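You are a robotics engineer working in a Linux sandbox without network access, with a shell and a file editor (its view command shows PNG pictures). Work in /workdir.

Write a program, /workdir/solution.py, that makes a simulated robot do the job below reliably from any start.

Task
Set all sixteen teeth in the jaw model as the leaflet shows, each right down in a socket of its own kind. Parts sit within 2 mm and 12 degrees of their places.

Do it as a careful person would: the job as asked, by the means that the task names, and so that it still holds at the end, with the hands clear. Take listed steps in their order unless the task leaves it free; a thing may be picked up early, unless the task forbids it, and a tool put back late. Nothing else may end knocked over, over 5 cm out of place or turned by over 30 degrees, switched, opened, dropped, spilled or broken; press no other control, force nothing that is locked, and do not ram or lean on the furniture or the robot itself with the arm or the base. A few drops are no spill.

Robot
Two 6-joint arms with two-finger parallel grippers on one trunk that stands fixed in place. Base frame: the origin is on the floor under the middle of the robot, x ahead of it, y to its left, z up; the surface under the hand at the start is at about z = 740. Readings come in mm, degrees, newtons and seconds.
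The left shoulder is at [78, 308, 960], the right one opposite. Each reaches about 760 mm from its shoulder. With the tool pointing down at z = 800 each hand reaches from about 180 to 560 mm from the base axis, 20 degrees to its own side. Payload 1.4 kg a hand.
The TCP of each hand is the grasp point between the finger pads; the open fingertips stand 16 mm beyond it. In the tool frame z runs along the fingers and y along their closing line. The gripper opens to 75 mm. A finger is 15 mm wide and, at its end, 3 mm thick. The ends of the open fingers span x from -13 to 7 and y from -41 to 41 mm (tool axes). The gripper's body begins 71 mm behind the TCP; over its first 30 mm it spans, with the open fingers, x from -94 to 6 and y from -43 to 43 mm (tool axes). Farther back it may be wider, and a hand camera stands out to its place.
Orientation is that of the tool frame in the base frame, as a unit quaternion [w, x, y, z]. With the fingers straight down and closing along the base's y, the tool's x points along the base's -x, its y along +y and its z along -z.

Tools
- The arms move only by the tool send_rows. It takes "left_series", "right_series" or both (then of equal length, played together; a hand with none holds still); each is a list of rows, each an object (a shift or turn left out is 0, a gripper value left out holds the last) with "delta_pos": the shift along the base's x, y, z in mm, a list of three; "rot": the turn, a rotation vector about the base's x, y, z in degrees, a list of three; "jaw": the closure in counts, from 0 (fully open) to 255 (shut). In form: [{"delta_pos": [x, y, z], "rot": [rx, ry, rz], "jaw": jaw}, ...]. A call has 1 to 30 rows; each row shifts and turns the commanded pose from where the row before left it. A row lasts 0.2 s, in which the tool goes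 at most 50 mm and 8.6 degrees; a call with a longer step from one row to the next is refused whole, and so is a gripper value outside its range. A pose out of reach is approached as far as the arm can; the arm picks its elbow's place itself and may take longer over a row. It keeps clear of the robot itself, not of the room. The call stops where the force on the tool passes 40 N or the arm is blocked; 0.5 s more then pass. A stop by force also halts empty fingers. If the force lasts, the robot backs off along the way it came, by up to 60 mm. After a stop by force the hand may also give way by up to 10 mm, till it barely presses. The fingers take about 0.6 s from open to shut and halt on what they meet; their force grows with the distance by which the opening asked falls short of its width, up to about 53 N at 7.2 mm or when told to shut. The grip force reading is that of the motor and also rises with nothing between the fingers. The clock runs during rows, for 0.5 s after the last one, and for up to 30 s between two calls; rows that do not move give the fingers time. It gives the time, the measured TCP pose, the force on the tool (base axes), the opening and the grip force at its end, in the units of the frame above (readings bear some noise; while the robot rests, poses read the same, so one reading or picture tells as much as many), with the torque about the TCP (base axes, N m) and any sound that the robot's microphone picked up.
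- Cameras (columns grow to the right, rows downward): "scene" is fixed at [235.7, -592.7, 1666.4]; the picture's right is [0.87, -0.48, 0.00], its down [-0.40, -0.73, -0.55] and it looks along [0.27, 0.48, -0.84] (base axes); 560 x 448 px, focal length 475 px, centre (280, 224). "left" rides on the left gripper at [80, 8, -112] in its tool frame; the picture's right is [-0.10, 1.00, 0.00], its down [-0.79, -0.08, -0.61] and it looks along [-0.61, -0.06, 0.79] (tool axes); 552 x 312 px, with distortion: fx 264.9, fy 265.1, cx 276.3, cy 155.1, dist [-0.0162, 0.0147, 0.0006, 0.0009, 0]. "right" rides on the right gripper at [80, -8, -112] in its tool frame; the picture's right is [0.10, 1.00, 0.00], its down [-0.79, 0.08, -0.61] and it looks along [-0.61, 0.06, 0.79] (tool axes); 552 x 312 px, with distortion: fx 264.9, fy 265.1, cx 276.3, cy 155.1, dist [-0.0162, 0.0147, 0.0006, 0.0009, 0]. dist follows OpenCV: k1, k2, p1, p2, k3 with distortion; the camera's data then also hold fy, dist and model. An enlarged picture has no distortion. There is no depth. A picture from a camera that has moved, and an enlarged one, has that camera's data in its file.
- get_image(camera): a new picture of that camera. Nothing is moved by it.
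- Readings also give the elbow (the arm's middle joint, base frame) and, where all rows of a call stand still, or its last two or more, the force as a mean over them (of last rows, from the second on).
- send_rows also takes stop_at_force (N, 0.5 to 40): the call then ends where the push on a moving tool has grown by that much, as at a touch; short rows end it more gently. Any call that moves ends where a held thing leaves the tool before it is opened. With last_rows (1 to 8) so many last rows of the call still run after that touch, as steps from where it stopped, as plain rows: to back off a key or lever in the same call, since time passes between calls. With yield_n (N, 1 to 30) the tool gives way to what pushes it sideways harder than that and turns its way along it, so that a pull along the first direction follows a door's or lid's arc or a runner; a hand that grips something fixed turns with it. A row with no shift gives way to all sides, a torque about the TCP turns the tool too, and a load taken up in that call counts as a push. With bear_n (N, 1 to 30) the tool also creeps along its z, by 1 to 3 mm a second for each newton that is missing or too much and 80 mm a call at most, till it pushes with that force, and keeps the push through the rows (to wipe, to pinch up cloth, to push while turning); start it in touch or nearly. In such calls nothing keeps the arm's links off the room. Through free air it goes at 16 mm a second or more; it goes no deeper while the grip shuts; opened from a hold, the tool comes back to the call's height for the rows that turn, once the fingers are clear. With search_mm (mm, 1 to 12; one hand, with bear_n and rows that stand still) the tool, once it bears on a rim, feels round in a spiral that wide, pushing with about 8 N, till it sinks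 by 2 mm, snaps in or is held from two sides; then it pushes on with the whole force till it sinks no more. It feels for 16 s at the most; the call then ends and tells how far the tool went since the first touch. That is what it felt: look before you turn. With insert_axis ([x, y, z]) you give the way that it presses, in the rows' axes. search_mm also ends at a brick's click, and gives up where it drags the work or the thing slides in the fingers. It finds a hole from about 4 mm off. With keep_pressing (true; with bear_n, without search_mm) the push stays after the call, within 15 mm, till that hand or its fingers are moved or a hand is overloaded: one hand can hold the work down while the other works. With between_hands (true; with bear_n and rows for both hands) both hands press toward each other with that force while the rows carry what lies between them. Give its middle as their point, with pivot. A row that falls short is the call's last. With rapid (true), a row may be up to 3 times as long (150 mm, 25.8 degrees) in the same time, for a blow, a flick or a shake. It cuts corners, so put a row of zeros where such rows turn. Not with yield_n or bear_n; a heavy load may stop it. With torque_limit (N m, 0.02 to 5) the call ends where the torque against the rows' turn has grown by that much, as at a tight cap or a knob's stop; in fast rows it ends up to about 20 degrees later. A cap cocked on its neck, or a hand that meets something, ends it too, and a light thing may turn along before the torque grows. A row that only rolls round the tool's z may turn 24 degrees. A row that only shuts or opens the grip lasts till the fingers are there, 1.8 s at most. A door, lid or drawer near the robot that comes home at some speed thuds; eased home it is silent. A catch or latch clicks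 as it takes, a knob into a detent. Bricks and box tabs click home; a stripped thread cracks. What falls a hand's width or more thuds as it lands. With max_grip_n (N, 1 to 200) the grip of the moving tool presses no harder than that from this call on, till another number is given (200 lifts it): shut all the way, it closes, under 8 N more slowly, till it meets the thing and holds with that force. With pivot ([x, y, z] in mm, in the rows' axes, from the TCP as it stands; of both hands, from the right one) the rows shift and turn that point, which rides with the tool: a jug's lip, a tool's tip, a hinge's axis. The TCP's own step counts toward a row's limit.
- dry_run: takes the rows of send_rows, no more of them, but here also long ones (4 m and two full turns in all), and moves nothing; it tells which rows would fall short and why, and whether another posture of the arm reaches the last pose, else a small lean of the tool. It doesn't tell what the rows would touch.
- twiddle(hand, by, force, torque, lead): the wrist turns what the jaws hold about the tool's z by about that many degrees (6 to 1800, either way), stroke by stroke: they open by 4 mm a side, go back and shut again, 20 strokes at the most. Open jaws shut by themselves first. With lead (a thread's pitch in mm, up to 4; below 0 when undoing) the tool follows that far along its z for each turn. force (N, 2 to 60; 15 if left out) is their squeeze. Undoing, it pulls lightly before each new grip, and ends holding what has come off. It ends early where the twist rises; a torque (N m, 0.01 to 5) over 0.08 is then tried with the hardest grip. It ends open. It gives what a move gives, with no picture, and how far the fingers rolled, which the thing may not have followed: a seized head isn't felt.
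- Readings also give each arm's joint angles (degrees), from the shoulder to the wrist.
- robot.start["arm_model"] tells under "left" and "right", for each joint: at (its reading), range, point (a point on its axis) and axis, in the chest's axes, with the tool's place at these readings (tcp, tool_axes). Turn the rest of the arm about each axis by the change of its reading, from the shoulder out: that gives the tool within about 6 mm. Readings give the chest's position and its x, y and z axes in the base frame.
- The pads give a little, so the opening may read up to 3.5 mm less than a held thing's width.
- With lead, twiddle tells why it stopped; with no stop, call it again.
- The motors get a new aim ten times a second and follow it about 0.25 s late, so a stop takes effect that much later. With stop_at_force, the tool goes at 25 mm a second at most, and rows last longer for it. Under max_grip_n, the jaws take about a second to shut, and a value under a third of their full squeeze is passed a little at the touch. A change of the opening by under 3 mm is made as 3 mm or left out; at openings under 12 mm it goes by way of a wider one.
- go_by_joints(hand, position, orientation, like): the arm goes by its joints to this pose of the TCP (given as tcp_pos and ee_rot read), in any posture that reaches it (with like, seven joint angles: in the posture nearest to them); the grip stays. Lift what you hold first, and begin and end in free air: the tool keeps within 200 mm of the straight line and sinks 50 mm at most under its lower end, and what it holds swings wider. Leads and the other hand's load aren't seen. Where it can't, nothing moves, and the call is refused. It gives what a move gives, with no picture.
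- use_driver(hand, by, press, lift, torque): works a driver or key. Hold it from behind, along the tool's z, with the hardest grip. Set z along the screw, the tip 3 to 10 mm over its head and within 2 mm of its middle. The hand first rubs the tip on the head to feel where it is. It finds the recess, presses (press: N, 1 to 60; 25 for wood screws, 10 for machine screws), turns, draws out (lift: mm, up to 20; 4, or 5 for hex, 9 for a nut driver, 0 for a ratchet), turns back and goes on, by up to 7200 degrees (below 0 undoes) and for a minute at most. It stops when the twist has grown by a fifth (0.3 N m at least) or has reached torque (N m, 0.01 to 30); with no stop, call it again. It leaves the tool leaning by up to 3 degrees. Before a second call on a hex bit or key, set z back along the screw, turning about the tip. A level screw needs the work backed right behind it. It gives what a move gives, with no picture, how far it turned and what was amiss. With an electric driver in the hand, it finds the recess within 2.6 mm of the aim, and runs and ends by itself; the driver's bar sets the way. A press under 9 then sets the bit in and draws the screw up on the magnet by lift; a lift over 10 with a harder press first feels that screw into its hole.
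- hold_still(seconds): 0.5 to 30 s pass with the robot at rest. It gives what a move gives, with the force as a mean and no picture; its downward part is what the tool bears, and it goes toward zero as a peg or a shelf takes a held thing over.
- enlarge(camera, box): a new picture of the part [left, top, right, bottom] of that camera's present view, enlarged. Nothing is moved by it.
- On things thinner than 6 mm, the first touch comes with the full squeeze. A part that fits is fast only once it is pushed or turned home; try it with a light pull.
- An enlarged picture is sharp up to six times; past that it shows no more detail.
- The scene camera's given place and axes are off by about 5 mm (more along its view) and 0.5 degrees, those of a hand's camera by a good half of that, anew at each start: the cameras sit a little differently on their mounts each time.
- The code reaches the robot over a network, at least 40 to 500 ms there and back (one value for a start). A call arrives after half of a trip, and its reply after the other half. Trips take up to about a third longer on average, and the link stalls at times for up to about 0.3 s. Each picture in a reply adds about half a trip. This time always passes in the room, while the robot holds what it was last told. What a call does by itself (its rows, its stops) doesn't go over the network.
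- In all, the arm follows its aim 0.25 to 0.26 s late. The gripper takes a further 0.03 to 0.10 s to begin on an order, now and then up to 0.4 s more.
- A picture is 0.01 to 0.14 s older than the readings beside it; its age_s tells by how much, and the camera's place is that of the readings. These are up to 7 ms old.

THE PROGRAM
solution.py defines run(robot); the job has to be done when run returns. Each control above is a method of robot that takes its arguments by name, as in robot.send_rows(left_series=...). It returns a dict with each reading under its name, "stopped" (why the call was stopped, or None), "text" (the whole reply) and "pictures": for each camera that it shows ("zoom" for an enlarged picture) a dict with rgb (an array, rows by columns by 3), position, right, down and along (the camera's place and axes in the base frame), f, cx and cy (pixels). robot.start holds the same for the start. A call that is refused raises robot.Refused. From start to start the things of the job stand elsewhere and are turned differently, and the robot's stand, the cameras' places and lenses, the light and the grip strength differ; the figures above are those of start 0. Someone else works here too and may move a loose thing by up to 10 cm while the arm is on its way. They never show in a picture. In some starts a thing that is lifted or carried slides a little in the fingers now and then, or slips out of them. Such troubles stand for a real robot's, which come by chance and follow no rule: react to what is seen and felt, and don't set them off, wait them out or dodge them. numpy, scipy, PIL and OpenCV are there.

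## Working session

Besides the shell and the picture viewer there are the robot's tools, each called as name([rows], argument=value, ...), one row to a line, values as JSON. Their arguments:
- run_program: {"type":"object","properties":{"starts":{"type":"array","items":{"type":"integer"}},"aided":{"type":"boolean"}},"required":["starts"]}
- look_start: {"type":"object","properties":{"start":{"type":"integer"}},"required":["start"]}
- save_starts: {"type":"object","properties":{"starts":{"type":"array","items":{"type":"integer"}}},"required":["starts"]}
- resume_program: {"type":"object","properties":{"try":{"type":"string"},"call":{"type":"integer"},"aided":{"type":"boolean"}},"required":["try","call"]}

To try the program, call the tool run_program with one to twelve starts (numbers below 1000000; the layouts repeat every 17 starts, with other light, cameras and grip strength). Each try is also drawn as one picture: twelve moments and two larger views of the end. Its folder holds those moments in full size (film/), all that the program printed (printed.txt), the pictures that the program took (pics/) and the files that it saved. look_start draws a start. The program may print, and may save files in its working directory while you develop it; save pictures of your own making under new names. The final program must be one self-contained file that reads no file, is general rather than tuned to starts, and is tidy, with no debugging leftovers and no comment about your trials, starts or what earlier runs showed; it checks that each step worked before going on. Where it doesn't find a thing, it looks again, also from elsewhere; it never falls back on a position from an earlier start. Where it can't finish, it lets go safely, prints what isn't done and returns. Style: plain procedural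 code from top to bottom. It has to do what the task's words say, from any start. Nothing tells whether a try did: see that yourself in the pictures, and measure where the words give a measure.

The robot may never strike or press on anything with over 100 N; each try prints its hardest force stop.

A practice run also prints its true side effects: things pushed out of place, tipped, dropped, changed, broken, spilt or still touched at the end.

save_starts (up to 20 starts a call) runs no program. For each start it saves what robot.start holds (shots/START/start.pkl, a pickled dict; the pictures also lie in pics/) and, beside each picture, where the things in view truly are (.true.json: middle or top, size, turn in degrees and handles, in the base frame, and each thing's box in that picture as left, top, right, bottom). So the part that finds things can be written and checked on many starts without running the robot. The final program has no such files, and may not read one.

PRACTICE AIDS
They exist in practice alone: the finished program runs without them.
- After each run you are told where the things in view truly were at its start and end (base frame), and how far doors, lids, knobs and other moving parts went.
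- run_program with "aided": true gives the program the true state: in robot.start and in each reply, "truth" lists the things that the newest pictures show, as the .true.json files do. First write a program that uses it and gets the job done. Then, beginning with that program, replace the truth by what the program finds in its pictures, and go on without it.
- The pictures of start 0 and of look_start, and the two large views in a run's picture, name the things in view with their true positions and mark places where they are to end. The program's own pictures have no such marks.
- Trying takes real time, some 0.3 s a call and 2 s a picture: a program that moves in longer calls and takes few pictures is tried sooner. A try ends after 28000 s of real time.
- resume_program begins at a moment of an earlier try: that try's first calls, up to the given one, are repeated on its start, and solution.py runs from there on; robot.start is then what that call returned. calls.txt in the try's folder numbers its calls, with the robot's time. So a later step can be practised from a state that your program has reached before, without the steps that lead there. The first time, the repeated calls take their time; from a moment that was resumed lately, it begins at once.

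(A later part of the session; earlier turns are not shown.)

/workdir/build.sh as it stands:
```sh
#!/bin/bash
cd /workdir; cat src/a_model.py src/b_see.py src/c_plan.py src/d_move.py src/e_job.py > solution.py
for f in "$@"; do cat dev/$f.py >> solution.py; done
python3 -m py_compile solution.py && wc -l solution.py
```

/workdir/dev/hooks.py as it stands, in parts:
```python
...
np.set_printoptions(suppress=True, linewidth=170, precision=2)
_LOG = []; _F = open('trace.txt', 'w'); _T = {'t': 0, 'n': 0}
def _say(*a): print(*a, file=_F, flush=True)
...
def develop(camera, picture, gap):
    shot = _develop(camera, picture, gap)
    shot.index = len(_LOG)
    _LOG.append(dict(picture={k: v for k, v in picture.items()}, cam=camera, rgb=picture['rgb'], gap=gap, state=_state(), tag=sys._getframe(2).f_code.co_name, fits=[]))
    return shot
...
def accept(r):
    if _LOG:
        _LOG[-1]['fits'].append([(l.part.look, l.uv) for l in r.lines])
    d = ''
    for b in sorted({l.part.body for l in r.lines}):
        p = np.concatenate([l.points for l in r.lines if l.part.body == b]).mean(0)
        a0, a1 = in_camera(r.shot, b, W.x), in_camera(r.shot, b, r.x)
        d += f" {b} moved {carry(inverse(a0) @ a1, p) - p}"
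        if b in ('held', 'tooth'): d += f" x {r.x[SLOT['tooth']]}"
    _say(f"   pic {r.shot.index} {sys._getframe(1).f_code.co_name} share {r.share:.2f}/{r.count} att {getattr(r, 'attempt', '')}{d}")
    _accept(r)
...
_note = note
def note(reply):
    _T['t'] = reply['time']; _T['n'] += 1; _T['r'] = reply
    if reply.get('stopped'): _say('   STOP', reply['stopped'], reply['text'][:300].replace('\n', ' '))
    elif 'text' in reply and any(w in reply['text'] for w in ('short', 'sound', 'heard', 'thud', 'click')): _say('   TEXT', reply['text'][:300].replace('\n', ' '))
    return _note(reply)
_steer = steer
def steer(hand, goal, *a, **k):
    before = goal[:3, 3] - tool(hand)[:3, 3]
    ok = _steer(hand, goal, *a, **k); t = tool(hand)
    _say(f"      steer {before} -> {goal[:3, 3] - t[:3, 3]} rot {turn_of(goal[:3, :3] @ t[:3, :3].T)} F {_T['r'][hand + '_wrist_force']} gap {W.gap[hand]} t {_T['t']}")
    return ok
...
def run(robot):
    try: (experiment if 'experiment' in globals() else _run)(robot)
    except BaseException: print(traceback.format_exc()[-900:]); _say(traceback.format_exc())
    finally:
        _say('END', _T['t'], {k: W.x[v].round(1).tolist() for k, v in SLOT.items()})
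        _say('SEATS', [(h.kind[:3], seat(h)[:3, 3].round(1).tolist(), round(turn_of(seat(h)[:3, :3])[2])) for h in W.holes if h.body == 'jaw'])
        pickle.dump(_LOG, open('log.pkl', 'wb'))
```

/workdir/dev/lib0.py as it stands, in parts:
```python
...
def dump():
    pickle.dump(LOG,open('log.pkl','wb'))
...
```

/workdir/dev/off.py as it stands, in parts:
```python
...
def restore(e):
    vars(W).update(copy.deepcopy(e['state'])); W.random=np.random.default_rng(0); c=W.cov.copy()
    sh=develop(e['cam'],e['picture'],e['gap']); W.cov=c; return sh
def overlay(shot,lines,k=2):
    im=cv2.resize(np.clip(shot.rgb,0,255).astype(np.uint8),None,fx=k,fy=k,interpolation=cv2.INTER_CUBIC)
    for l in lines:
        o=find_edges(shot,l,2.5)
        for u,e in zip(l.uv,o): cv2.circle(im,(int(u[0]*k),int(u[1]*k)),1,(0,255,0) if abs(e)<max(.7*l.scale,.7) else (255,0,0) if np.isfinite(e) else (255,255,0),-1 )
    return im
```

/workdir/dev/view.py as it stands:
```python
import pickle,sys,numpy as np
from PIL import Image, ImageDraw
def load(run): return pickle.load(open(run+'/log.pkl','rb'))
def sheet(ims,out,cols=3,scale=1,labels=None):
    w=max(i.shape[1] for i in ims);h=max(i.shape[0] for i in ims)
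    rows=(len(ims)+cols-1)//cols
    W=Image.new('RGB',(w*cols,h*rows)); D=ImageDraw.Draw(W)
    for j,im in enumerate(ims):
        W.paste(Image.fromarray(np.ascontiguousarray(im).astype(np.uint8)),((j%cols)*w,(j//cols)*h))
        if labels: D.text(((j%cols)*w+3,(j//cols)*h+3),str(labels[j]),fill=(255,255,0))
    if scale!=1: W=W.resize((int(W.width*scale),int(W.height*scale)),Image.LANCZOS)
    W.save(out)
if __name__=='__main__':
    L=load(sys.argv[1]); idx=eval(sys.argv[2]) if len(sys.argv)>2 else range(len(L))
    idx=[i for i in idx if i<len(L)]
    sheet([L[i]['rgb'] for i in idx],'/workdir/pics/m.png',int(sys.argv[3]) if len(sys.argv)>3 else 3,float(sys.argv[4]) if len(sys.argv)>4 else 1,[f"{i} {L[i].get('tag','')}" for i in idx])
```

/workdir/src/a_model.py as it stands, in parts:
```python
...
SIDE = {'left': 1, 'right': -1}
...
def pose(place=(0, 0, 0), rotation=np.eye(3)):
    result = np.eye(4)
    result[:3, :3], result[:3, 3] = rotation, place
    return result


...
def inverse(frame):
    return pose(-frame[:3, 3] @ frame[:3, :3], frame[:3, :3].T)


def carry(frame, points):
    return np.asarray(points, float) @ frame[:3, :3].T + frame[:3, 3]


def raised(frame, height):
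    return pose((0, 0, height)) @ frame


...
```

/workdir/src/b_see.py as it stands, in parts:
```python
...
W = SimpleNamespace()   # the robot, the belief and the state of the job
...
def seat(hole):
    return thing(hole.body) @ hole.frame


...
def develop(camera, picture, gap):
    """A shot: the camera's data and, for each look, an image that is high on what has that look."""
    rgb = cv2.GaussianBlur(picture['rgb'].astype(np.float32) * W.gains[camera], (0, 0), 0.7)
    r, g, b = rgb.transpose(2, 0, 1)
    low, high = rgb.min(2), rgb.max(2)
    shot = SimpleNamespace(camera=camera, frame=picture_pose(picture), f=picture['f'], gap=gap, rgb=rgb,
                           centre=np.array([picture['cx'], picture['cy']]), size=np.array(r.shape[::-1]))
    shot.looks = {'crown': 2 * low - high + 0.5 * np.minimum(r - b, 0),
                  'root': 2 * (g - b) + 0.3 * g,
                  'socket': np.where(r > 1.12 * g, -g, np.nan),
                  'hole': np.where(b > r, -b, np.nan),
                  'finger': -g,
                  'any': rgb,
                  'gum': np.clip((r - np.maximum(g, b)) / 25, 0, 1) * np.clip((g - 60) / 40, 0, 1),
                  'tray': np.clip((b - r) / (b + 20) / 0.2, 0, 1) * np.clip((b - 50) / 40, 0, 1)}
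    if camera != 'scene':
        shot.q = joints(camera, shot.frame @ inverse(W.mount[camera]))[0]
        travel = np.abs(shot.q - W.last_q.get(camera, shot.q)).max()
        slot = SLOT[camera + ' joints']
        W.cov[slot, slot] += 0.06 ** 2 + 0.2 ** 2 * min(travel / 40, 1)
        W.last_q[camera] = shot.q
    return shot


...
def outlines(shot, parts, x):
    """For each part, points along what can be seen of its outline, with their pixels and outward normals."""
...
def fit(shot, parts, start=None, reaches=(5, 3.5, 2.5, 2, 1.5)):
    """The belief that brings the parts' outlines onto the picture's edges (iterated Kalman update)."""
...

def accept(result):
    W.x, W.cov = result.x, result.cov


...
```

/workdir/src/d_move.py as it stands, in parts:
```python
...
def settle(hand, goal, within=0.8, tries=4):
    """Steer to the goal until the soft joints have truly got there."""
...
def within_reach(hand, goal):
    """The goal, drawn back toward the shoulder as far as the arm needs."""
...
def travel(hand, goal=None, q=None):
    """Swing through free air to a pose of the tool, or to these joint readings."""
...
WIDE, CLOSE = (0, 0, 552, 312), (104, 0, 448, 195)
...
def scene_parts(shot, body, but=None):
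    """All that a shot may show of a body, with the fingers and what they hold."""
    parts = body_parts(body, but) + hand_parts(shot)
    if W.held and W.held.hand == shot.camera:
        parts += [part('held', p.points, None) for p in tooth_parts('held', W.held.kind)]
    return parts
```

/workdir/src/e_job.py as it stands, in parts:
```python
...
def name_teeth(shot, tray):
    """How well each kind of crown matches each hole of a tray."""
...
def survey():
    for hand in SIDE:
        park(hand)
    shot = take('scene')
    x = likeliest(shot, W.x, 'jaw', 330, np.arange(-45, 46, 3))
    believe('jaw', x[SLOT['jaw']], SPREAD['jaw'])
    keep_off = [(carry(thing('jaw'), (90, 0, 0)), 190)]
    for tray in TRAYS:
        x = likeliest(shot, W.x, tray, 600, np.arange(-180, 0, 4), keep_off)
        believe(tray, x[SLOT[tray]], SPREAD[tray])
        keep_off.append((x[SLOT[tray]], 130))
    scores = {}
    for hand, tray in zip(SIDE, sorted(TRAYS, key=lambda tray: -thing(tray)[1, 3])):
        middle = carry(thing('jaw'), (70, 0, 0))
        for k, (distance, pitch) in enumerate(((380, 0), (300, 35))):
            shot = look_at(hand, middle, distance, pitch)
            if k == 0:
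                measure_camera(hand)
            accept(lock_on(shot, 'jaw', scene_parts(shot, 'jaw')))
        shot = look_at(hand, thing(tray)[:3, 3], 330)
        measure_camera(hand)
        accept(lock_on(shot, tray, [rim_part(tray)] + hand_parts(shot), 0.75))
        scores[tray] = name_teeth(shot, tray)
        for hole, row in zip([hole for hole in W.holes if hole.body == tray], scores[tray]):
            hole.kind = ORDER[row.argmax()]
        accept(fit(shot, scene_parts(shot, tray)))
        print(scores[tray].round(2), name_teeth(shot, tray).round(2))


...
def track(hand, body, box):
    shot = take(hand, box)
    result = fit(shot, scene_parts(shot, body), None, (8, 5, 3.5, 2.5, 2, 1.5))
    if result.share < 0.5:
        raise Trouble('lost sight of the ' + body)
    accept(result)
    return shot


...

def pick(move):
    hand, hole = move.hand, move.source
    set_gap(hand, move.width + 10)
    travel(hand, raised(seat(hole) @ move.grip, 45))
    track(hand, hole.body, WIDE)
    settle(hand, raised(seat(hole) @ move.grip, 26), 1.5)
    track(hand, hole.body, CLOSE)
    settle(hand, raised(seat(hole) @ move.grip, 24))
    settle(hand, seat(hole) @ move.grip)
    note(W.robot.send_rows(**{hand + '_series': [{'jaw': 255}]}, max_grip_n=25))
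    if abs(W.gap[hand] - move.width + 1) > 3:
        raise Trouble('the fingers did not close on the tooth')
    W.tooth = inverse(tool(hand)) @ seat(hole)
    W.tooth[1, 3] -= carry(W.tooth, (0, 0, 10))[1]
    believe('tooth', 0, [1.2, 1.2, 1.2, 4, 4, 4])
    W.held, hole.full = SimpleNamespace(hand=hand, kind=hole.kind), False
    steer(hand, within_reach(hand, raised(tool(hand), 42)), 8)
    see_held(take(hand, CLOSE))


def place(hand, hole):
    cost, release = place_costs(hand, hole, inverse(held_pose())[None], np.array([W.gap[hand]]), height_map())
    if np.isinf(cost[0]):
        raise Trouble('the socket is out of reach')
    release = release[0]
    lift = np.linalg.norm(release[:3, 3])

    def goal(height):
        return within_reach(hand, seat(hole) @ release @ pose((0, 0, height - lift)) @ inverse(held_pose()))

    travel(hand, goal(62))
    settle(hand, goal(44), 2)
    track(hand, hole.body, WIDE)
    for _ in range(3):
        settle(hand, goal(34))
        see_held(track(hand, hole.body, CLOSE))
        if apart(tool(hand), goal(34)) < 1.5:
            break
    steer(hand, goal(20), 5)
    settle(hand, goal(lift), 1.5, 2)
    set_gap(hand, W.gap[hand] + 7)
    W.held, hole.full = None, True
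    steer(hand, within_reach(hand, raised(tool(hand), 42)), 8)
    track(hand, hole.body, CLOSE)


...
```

View /workdir/pics/m.png

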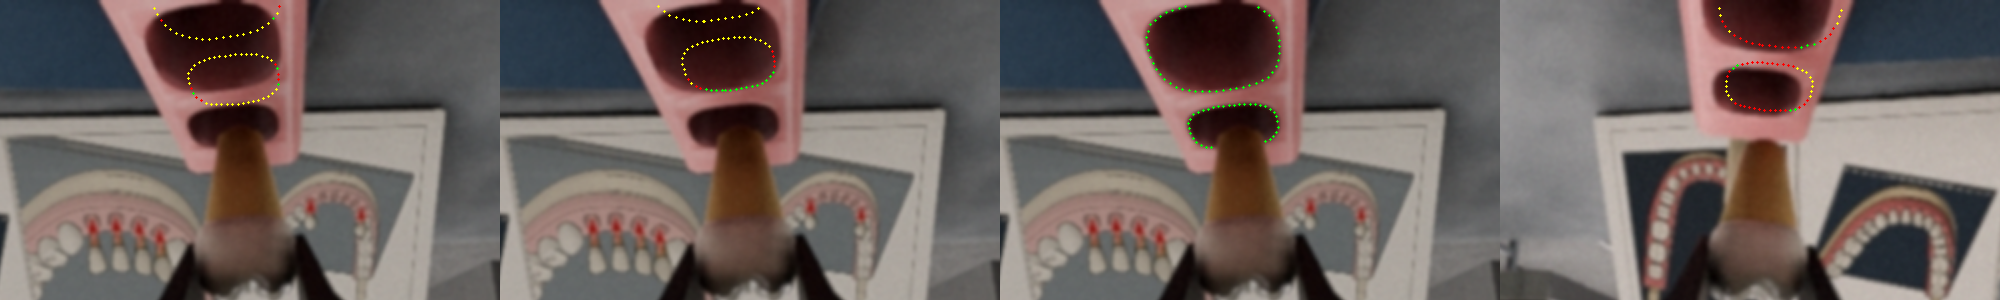

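```bash
cd /workdir && cat > dev/t8.py <<'E'
exec(open('/workdir/dev/off.py').read())
L=load('/workdir/runs/009_start1')
ims=[]
for i,j,b in ((4,6,'tray 1'),(9,11,'tray 2'),(18,19,'tray 1')):
    sh=restore(L[i]); c=sh
    st=L[j]['state']; W.x=st['x'].copy(); W.holes=copy.deepcopy(st['holes'])
    ims.append(overlay(sh,outlines(sh,scene_parts(sh,b),W.x),3)[:600,300:1400])
sheet(ims,'/workdir/pics/m.png',2,1)
E
python3 dev/t8.py; cat shots/1/pics/*scene*.true.json | head -c 2500; ls shots/1 shots/1/pics
```

```text
{"time_s": 0.0, "things": [{"name": "incisor tooth", "centre": [447.0, -360.0, 776.0], "size": [16.0, 18.0, 56.0], "yaw": -84.0, "tilt": 0, "foot_top_z": [748.0, 804.0], "box": [320, 127, 326, 137]}, {"name": "incisor tooth", "centre": [459.0, 334.0, 776.0], "size": [16.0, 18.0, 56.0], "yaw": -121.0, "tilt": 0, "foot_top_z": [748.0, 804.0], "box": [213, 375, 222, 385]}, {"name": "incisor tooth", "centre": [485.0, 250.0, 776.0], "size": [16.0, 18.0, 56.0], "yaw": -121.0, "tilt": 0, "foot_top_z": [748.0, 804.0], "box": [218, 331, 226, 341]}, {"name": "incisor tooth", "centre": [507.0, -296.0, 776.0], "size": [16.0, 18.0, 56.0], "yaw": -84.0, "tilt": 0, "foot_top_z": [748.0, 804.0], "box": [291, 137, 298, 149]}, {"name": "canine tooth", "centre": [545.0, 349.0, 778.0], "size": [21.0, 22.0, 61.0], "yaw": -121.0, "tilt": 0, "foot_top_z": [748.0, 809.0], "box": [168, 366, 180, 379]}, {"name": "canine tooth", "centre": [452.0, -418.0, 778.0], "size": [21.0, 22.0, 61.0], "yaw": -84.0, "tilt": 0, "foot_top_z": [748.0, 809.0], "box": [323, 111, 331, 123]}, {"name": "premolar tooth", "centre": [428.0, 284.0, 774.0], "size": [21.0, 25.0, 53.0], "yaw": -121.0, "tilt": 0, "foot_top_z": [748.0, 801.0], "box": [235, 354, 248, 368]}, {"name": "premolar tooth", "centre": [435.0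, -245.0, 774.0], "size": [21.0, 25.0, 53.0], "yaw": -84.0, "tilt": 0, "foot_top_z": [748.0, 801.0], "box": [310, 160, 320, 171]}, {"name": "premolar tooth", "centre": [512.0, -354.0, 774.0], "size": [21.0, 25.0, 53.0], "yaw": -84.0, "tilt": 0, "foot_top_z": [748.0, 801.0], "box": [294, 124, 304, 134]}, {"name": "premolar tooth", "centre": [455.0, 200.0, 774.0], "size": [21.0, 25.0, 53.0], "yaw": -121.0, "tilt": 0, "foot_top_z": [748.0, 801.0], "box": [238, 312, 250, 326]}, {"name": "molar tooth", "centre": [489.0, 383.0, 773.0], "size": [34.0, 31.0, 50.0], "yaw": -121.0, "tilt": 0, "foot_top_z": [748.0, 798.0], "box": [183, 390, 202, 410]}, {"name": "molar tooth", "centre": [518.0, -411.0, 773.0], "size": [34.0, 31.0, 50.0], "yaw": -84.0, "tilt": 0, "foot_top_z": [748.0, 798.0], "box": [298, 107, 309, 120]}, {"name": "molar tooth", "centre": [441.0, -302.0, 773.0], "size": [34.0, 31.0, 50.0], "yaw": -84.0, "tilt": 0, "foot_top_z": [748.0, 798.0], "box": [313, 142, 325, 156]}, {"name": "molar tooth", "centre": [515.0, 299.0, 773.0], "size": [34.0, 31.0, 50.0], "yaw": -121.0, "tilt": 0, "foot_top_z": [748.0, 798.0], "box": [189, 344, 208, 363]}, {"name": "wisdom tooth", "centre": [501.0, -238.0, 772.0]shots/1:
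pics
start.pkl

shots/1/pics:
000_left.json
000_left.png
000_left.true.json
000_right.json
000_right.png
000_right.true.json
000_scene.json
000_scene.png
000_scene.true.json
```

View /workdir/pics/m.png

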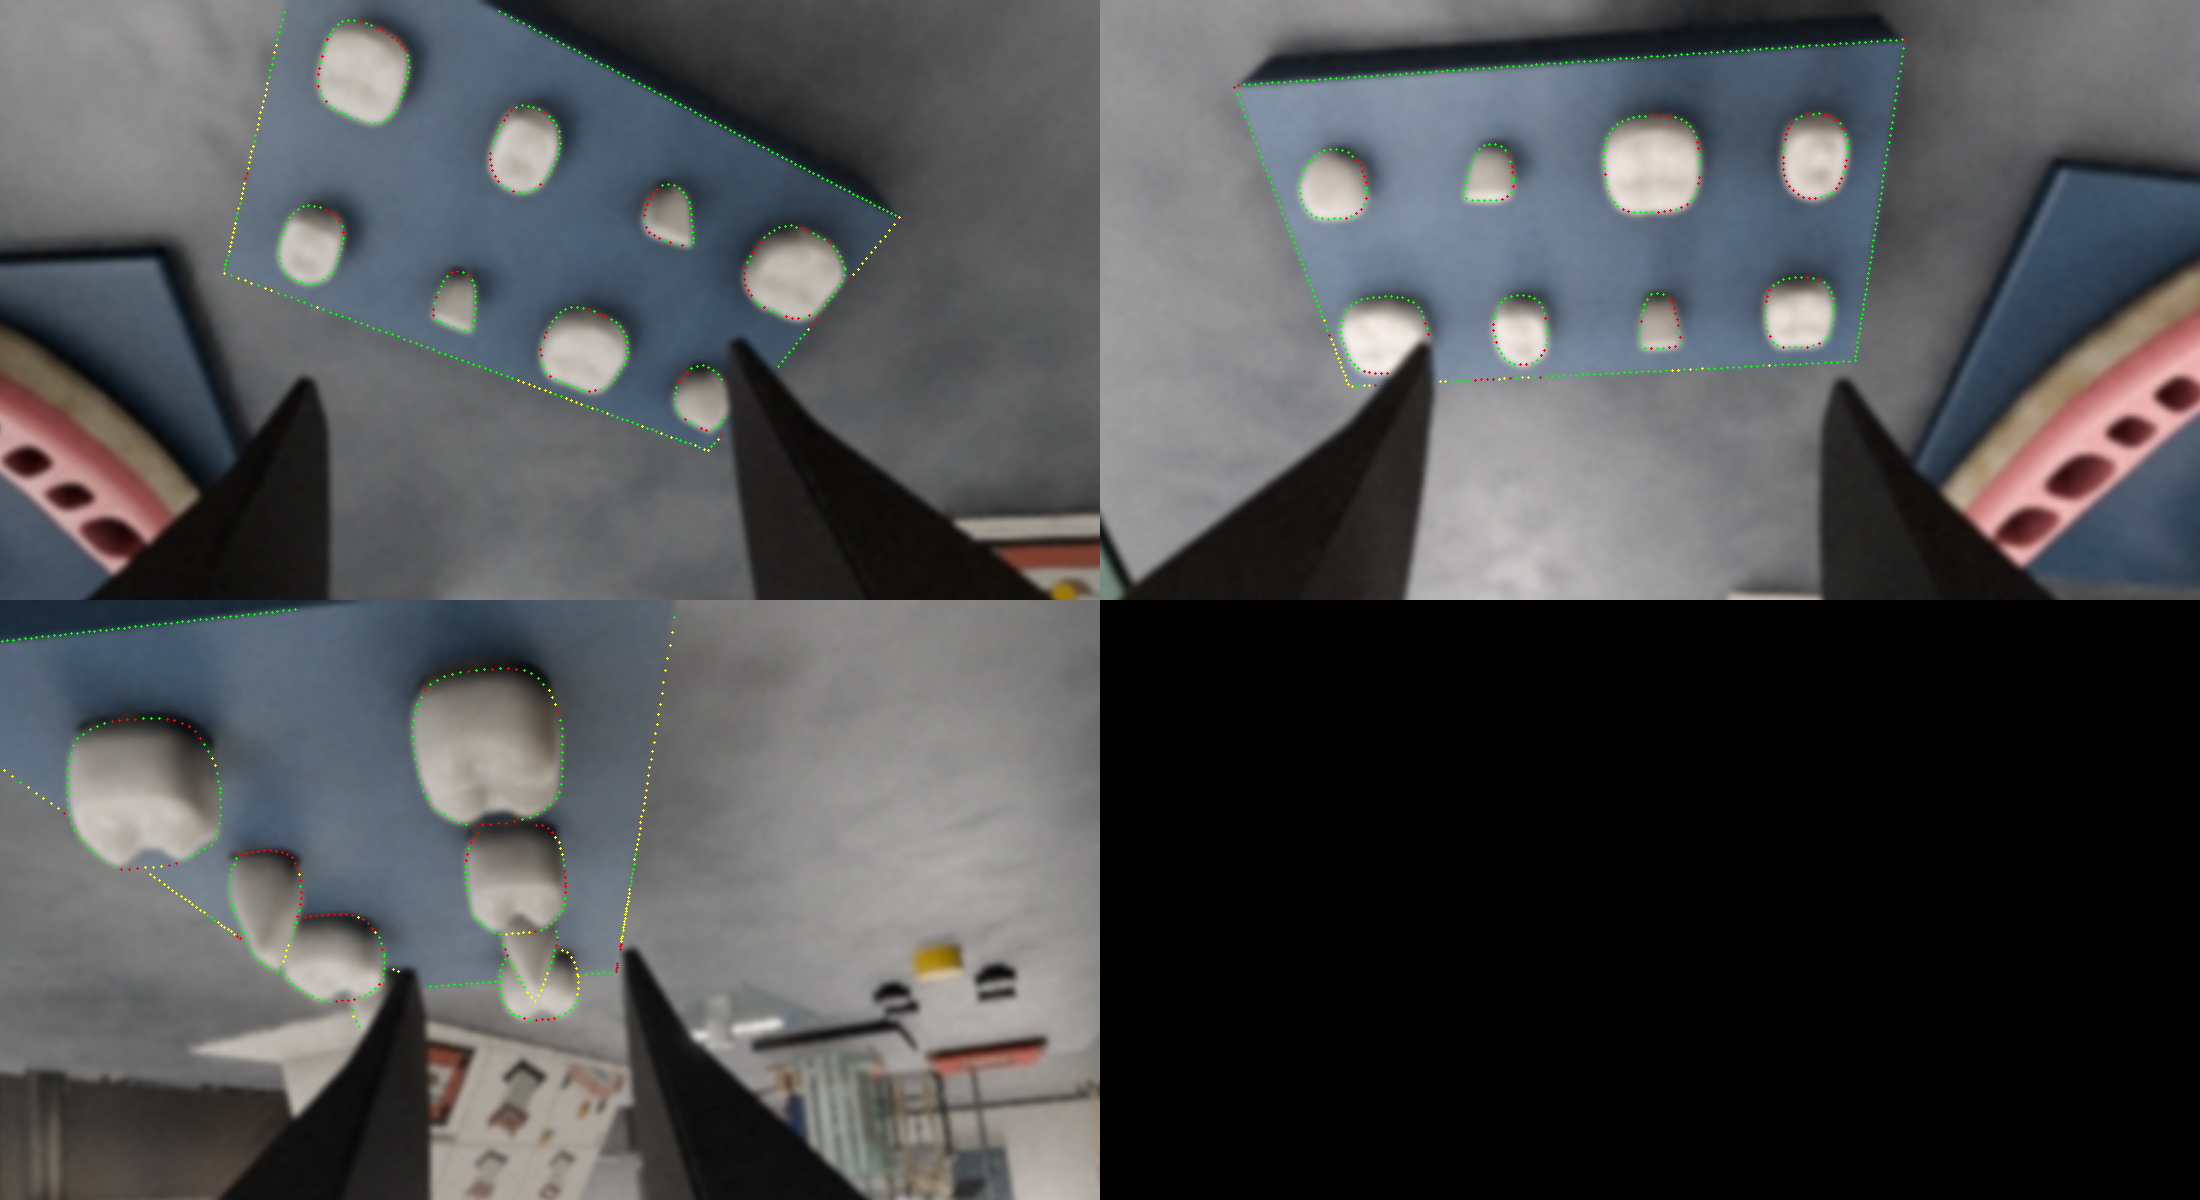

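View /workdir/runs/009_start1/film.png

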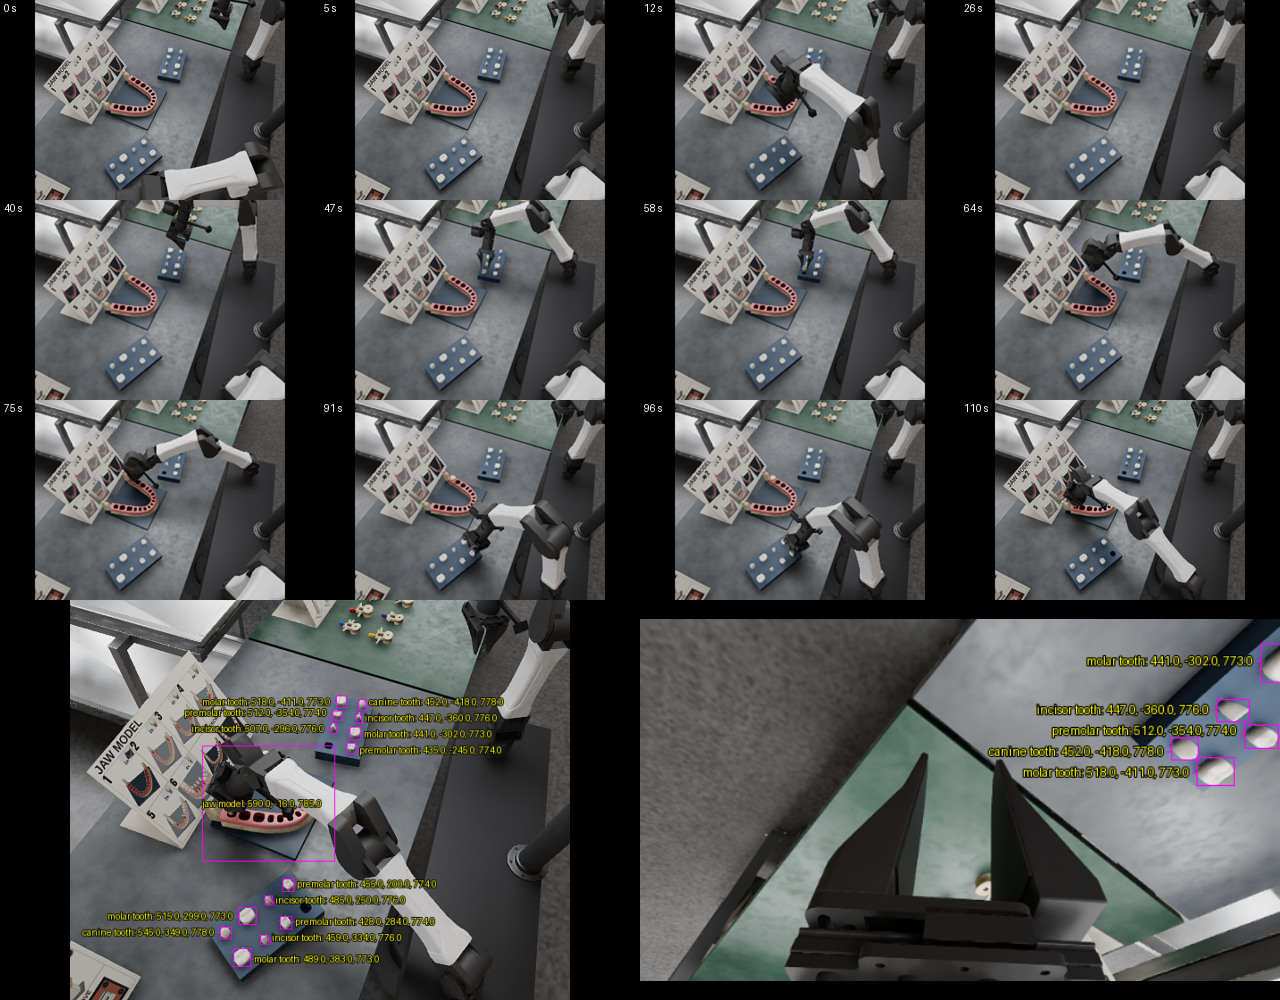

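```bash
cd /workdir && ls runs/009_start1/film runs/009_start1/pics | head -70; head -20 runs/009_start1/calls.txt | cut -c1-200
```

```text
runs/009_start1/film:
00_0s.png
01_5s.png
02_12s.png
03_26s.png
04_40s.png
05_47s.png
06_58s.png
07_64s.png
08_75s.png
09_91s.png
10_96s.png
11_110s.png

runs/009_start1/pics:
000_left.json
000_left.png
000_right.json
000_right.png
000_scene.json
000_scene.png
004_scene.json
004_scene.png
008_zoom.json
008_zoom.png
009_zoom.json
009_zoom.png
011_zoom.json
011_zoom.png
014_zoom.json
014_zoom.png
015_zoom.json
015_zoom.png
021_zoom.json
021_zoom.png
022_zoom.json
022_zoom.png
024_zoom.json
024_zoom.png
027_zoom.json
027_zoom.png
028_zoom.json
028_zoom.png
032_zoom.json
032_zoom.png
034_zoom.json
034_zoom.png
045_zoom.json
045_zoom.png
051_zoom.json
051_zoom.png
057_zoom.json
057_zoom.png
060_zoom.json
060_zoom.png
066_zoom.json
066_zoom.png
072_zoom.json
072_zoom.png
074_zoom.json
074_zoom.png
081_zoom.json
081_zoom.png
089_zoom.json
089_zoom.png
1 2.9 s send_rows
2 5.3 s send_rows
3 5.3 s get_image
4 12.2 s send_rows
5 13.3 s send_rows
6 13.4 s enlarge
7 13.5 s enlarge
8 16.9 s send_rows
9 16.9 s enlarge
10 19.9 s send_rows
11 19.9 s enlarge
12 20.1 s enlarge
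13 26.5 s send_rows
14 33.2 s send_rows
15 34.0 s send_rows
16 34.0 s enlarge
17 34.2 s enlarge
18 37.3 s send_rows
19 37.4 s enlarge
20 40.3 s send_rows
```

```bash
cd /workdir && python3 - <<'E'
import re
p='src/b_see.py'; s=open(p).read()
s=s.replace("""'any': rgb,""","""'any': np.dstack([g, b, 3 * (b - r)]),""")
s=s.replace('''def accept(result):''','''def best_fit(shot, parts, enough, tries=20):
    """A fit from the belief and, while none is good enough, from guesses round it."""
    best = None
    for attempt in range(tries):
        guess = W.random.multivariate_normal(W.x, 4 * W.cov, check_valid='ignore') if attempt else W.x
        result = fit(shot, parts, guess, (8, 5, 3.5, 2.5, 2, 1.5))
        if best is None or result.share * result.count > best.share * best.count:
            best = result
        if best.share > enough:
            break
    best.attempt = attempt
    return best


def accept(result):''')
open(p,'w').write(s)
p='src/e_job.py'; s=open(p).read()
s=s.replace("""    result = fit(shot, scene_parts(shot, body), None, (8, 5, 3.5, 2.5, 2, 1.5))
    if result.share < 0.5:""","""    result = best_fit(shot, scene_parts(shot, body), 0.65)
    if result.share < 0.5:""")
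s=s.replace("""        print(scores[tray].round(2), name_teeth(shot, tray).round(2))\n""","")
s=s.replace('''def pick(move):''','''def staging(hand, goal, hole):
    """The goal, drawn back until the hole is well within the hand camera's picture."""
    back = goal[:3, :3] @ [1, 0, -1] * [1, 1, 0]
    for distance in range(0, 160, 10):
        frame = pose(distance * back / np.linalg.norm(back)) @ goal
        _, down, ahead = carry(inverse(frame @ W.mount[hand]), seat(hole)[:3, 3])
        if down > -0.3 * ahead:
            break
    return frame


def pick(move):''')
s=s.replace("travel(hand, raised(seat(hole) @ move.grip, 45))","travel(hand, staging(hand, raised(seat(hole) @ move.grip, 55), hole))")
s=s.replace("""    travel(hand, goal(62))
    settle(hand, goal(44), 2)
    track(hand, hole.body, WIDE)
""","""    travel(hand, staging(hand, goal(80), hole))
    track(hand, hole.body, WIDE)
    steer(hand, goal(66))
    steer(hand, goal(42))
""")
s=s.replace("""    settle(hand, raised(seat(hole) @ move.grip, 26), 1.5)
""","""    steer(hand, within_reach(hand, raised(seat(hole) @ move.grip, 42)))
    settle(hand, raised(seat(hole) @ move.grip, 26), 1.5)
""")
open(p,'w').write(s)
p='dev/hooks.py'; s=open(p).read()
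s=s.replace("""    if _LOG:
        _LOG[-1]['fits']""","""    if _LOG:
        _LOG[r.shot.index]['fits']""")
s=s.replace("""    return _note(reply)
""","""    _note(reply)
    if hasattr(W, 'command'): _MOV.append((reply['time'], {h: (W.command[h].copy(), W.read[h].copy(), reply[h + '_joint angles'], reply[h + '_wrist_force']) for h in SIDE}, W.active))
    return reply
""")
s=s.replace("_LOG = [];","_LOG = []; _MOV = [];").replace("""pickle.dump(_LOG, open('log.pkl', 'wb'))""","""pickle.dump(_LOG, open('log.pkl', 'wb')); pickle.dump(_MOV, open('mov.pkl', 'wb'))""")
s=s.replace("rgb=picture['rgb'], gap=gap","gap=gap, rgb=picture['rgb']")
open(p,'w').write(s)
E
./build.sh hooks
```

```text
967 solution.py
```

run_program(starts=[1,0])

```text
start 1: the program ran to its end; ended at 771 s after 634 calls; force stops 1, the hardest at 56 N; side effects: none; picture: runs/010_start1/film.png
truly, at the start (base frame, mm): incisor tooth middle [447.0, -360.0, 776.0], turned -84.0 degrees; incisor tooth middle [459.0, 334.0, 776.0], turned -121.0 degrees; incisor tooth middle [485.0, 250.0, 776.0], turned -121.0 degrees; incisor tooth middle [507.0, -296.0, 776.0], turned -84.0 degrees; canine tooth middle [545.0, 349.0, 778.0], turned -121.0 degrees; canine tooth middle [452.0, -418.0, 778.0], turned -84.0 degrees; premolar tooth middle [428.0, 284.0, 774.0], turned -121.0 degrees; premolar tooth middle [435.0, -245.0, 774.0], turned -84.0 degrees; premolar tooth middle [512.0, -354.0, 774.0], turned -84.0 degrees; premolar tooth middle [455.0, 200.0, 774.0], turned -121.0 degrees; molar tooth middle [489.0, 383.0, 773.0], turned -121.0 degrees; molar tooth middle [518.0, -411.0, 773.0], turned -84.0 degrees; molar tooth middle [441.0, -302.0, 773.0], turned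 -84.0 degrees; molar tooth middle [515.0, 299.0, 773.0], turned -121.0 degrees; wisdom tooth middle [501.0, -238.0, 772.0], turned -84.0 degrees; wisdom tooth middle [398.0, 235.0, 772.0], turned -121.0 degrees
truly, at the end (base frame, mm): incisor tooth middle [496.0, 21.0, 802.0], turned 60.0 degrees; incisor tooth middle [489.0, 2.0, 802.0], turned -102.0 degrees; incisor tooth middle [488.0, -19.0, 802.0], turned -87.0 degrees; incisor tooth middle [492.0, -40.0, 802.0], turned 111.0 degrees; canine tooth middle [512.0, 38.0, 804.0], turned -147.0 degrees; canine tooth middle [505.0, -58.0, 804.0], turned -42.0 degrees; premolar tooth middle [534.0, 49.0, 800.0], turned -158.0 degrees; premolar tooth middle [526.0, -73.0, 800.0], turned 150.0 degrees; premolar tooth middle [546.0, -84.0, 800.0], turned -25.0 degrees; premolar tooth middle [550.0, 55.0, 823.0], turned -155.0 degrees; molar tooth middle [587.0, 64.0, 799.0], turned -169.0 degrees; molar tooth middle [610.0, -107.0, 799.0], turned -16.0 degrees; molar tooth middle [575.0, -95.0, 799.0], turned -20.0 degrees; molar tooth middle [623.0, 70.0, 799.0], turned -172.0 degrees; wisdom tooth middle [642.0, -117.0, 798.0], turned 163.0 degrees; wisdom tooth middle [657.0, 75.0, 798.0], turned -171.0 degrees

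start 0: the program ran to its end; ended at 83 s after 40 calls; force stops 0; side effects: jaw l8 is still touched; picture: runs/010_start0/film.png
truly, at the start (base frame, mm): incisor tooth middle [396.0, -395.0, 776.0], turned -74.0 degrees; incisor tooth middle [567.0, 264.0, 776.0], turned -91.0 degrees; incisor tooth middle [632.0, 204.0, 776.0], turned -91.0 degrees; incisor tooth middle [443.0, -321.0, 776.0], turned -74.0 degrees; canine tooth middle [635.0, 320.0, 778.0], turned -91.0 degrees; canine tooth middle [413.0, -451.0, 778.0], turned -74.0 degrees; premolar tooth middle [566.0, 206.0, 774.0], turned -91.0 degrees; premolar tooth middle [363.0, -284.0, 774.0], turned -74.0 degrees; premolar tooth middle [460.0, -376.0, 774.0], turned -74.0 degrees; premolar tooth middle [630.0, 146.0, 774.0], turned -91.0 degrees; molar tooth middle [569.0, 322.0, 773.0], turned -91.0 degrees; molar tooth middle [476.0, -432.0, 773.0], turned -74.0 degrees; molar tooth middle [380.0, -339.0, 773.0], turned -74.0 degrees; molar tooth middle [633.0, 262.0, 773.0], turned -91.0 degrees; wisdom tooth middle [427.0, -265.0, 772.0], turned -74.0 degrees; wisdom tooth middle [564.0, 148.0, 772.0], turned -91.0 degrees
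truly, at the end (base frame, mm): incisor tooth middle [396.0, -395.0, 776.0], turned -74.0 degrees; incisor tooth middle [567.0, 264.0, 776.0], turned -91.0 degrees; incisor tooth middle [443.0, -321.0, 776.0], turned -74.0 degrees; canine tooth middle [635.0, 320.0, 778.0], turned -91.0 degrees; canine tooth middle [413.0, -451.0, 778.0], turned -74.0 degrees; premolar tooth middle [363.0, -284.0, 774.0], turned -74.0 degrees; premolar tooth middle [460.0, -376.0, 774.0], turned -74.0 degrees; molar tooth middle [569.0, 322.0, 773.0], turned -91.0 degrees; molar tooth middle [476.0, -432.0, 773.0], turned -74.0 degrees; molar tooth middle [380.0, -339.0, 773.0], turned -74.0 degrees; molar tooth middle [633.0, 262.0, 773.0], turned -91.0 degrees; wisdom tooth middle [558.0, -131.0, 876.0], turned -17.0 degrees; jaw model middle [606.0, -76.0, 785.0], turned -97.0 degrees; tooth holder middle [420.0, -358.0, 758.0], turned -74.0 degrees; leaflet middle [860.0, -174.0, 873.0], turned -99.0 degrees; yellow filler cap middle [431.0, 612.0, 748.0], turned -7.0 degrees
Traceback (most recent call last):
  File "solution.py", line 962, in run
    try: (experiment if 'experiment' in globals() else _run)(robot)
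         ~~~~~~~~~~~~~~~~~~~~~~~~~~~~~~~~~~~~~~~~~~~~~~~~~~~^^^^^^^
  File "solution.py", line 905, in run
    place(move.hand, move.target)
    ~~~~~^^^^^^^^^^^^^^^^^^^^^^^^
  File "solution.py", line 882, in place
    track(hand, hole.body, WIDE)
    ~~~~~^^^^^^^^^^^^^^^^^^^^^^^
  File "solution.py", line 829, in track
    raise Trouble('lost sight of the ' + body)
<run_path>.Trouble: lost sight of the jaw
```

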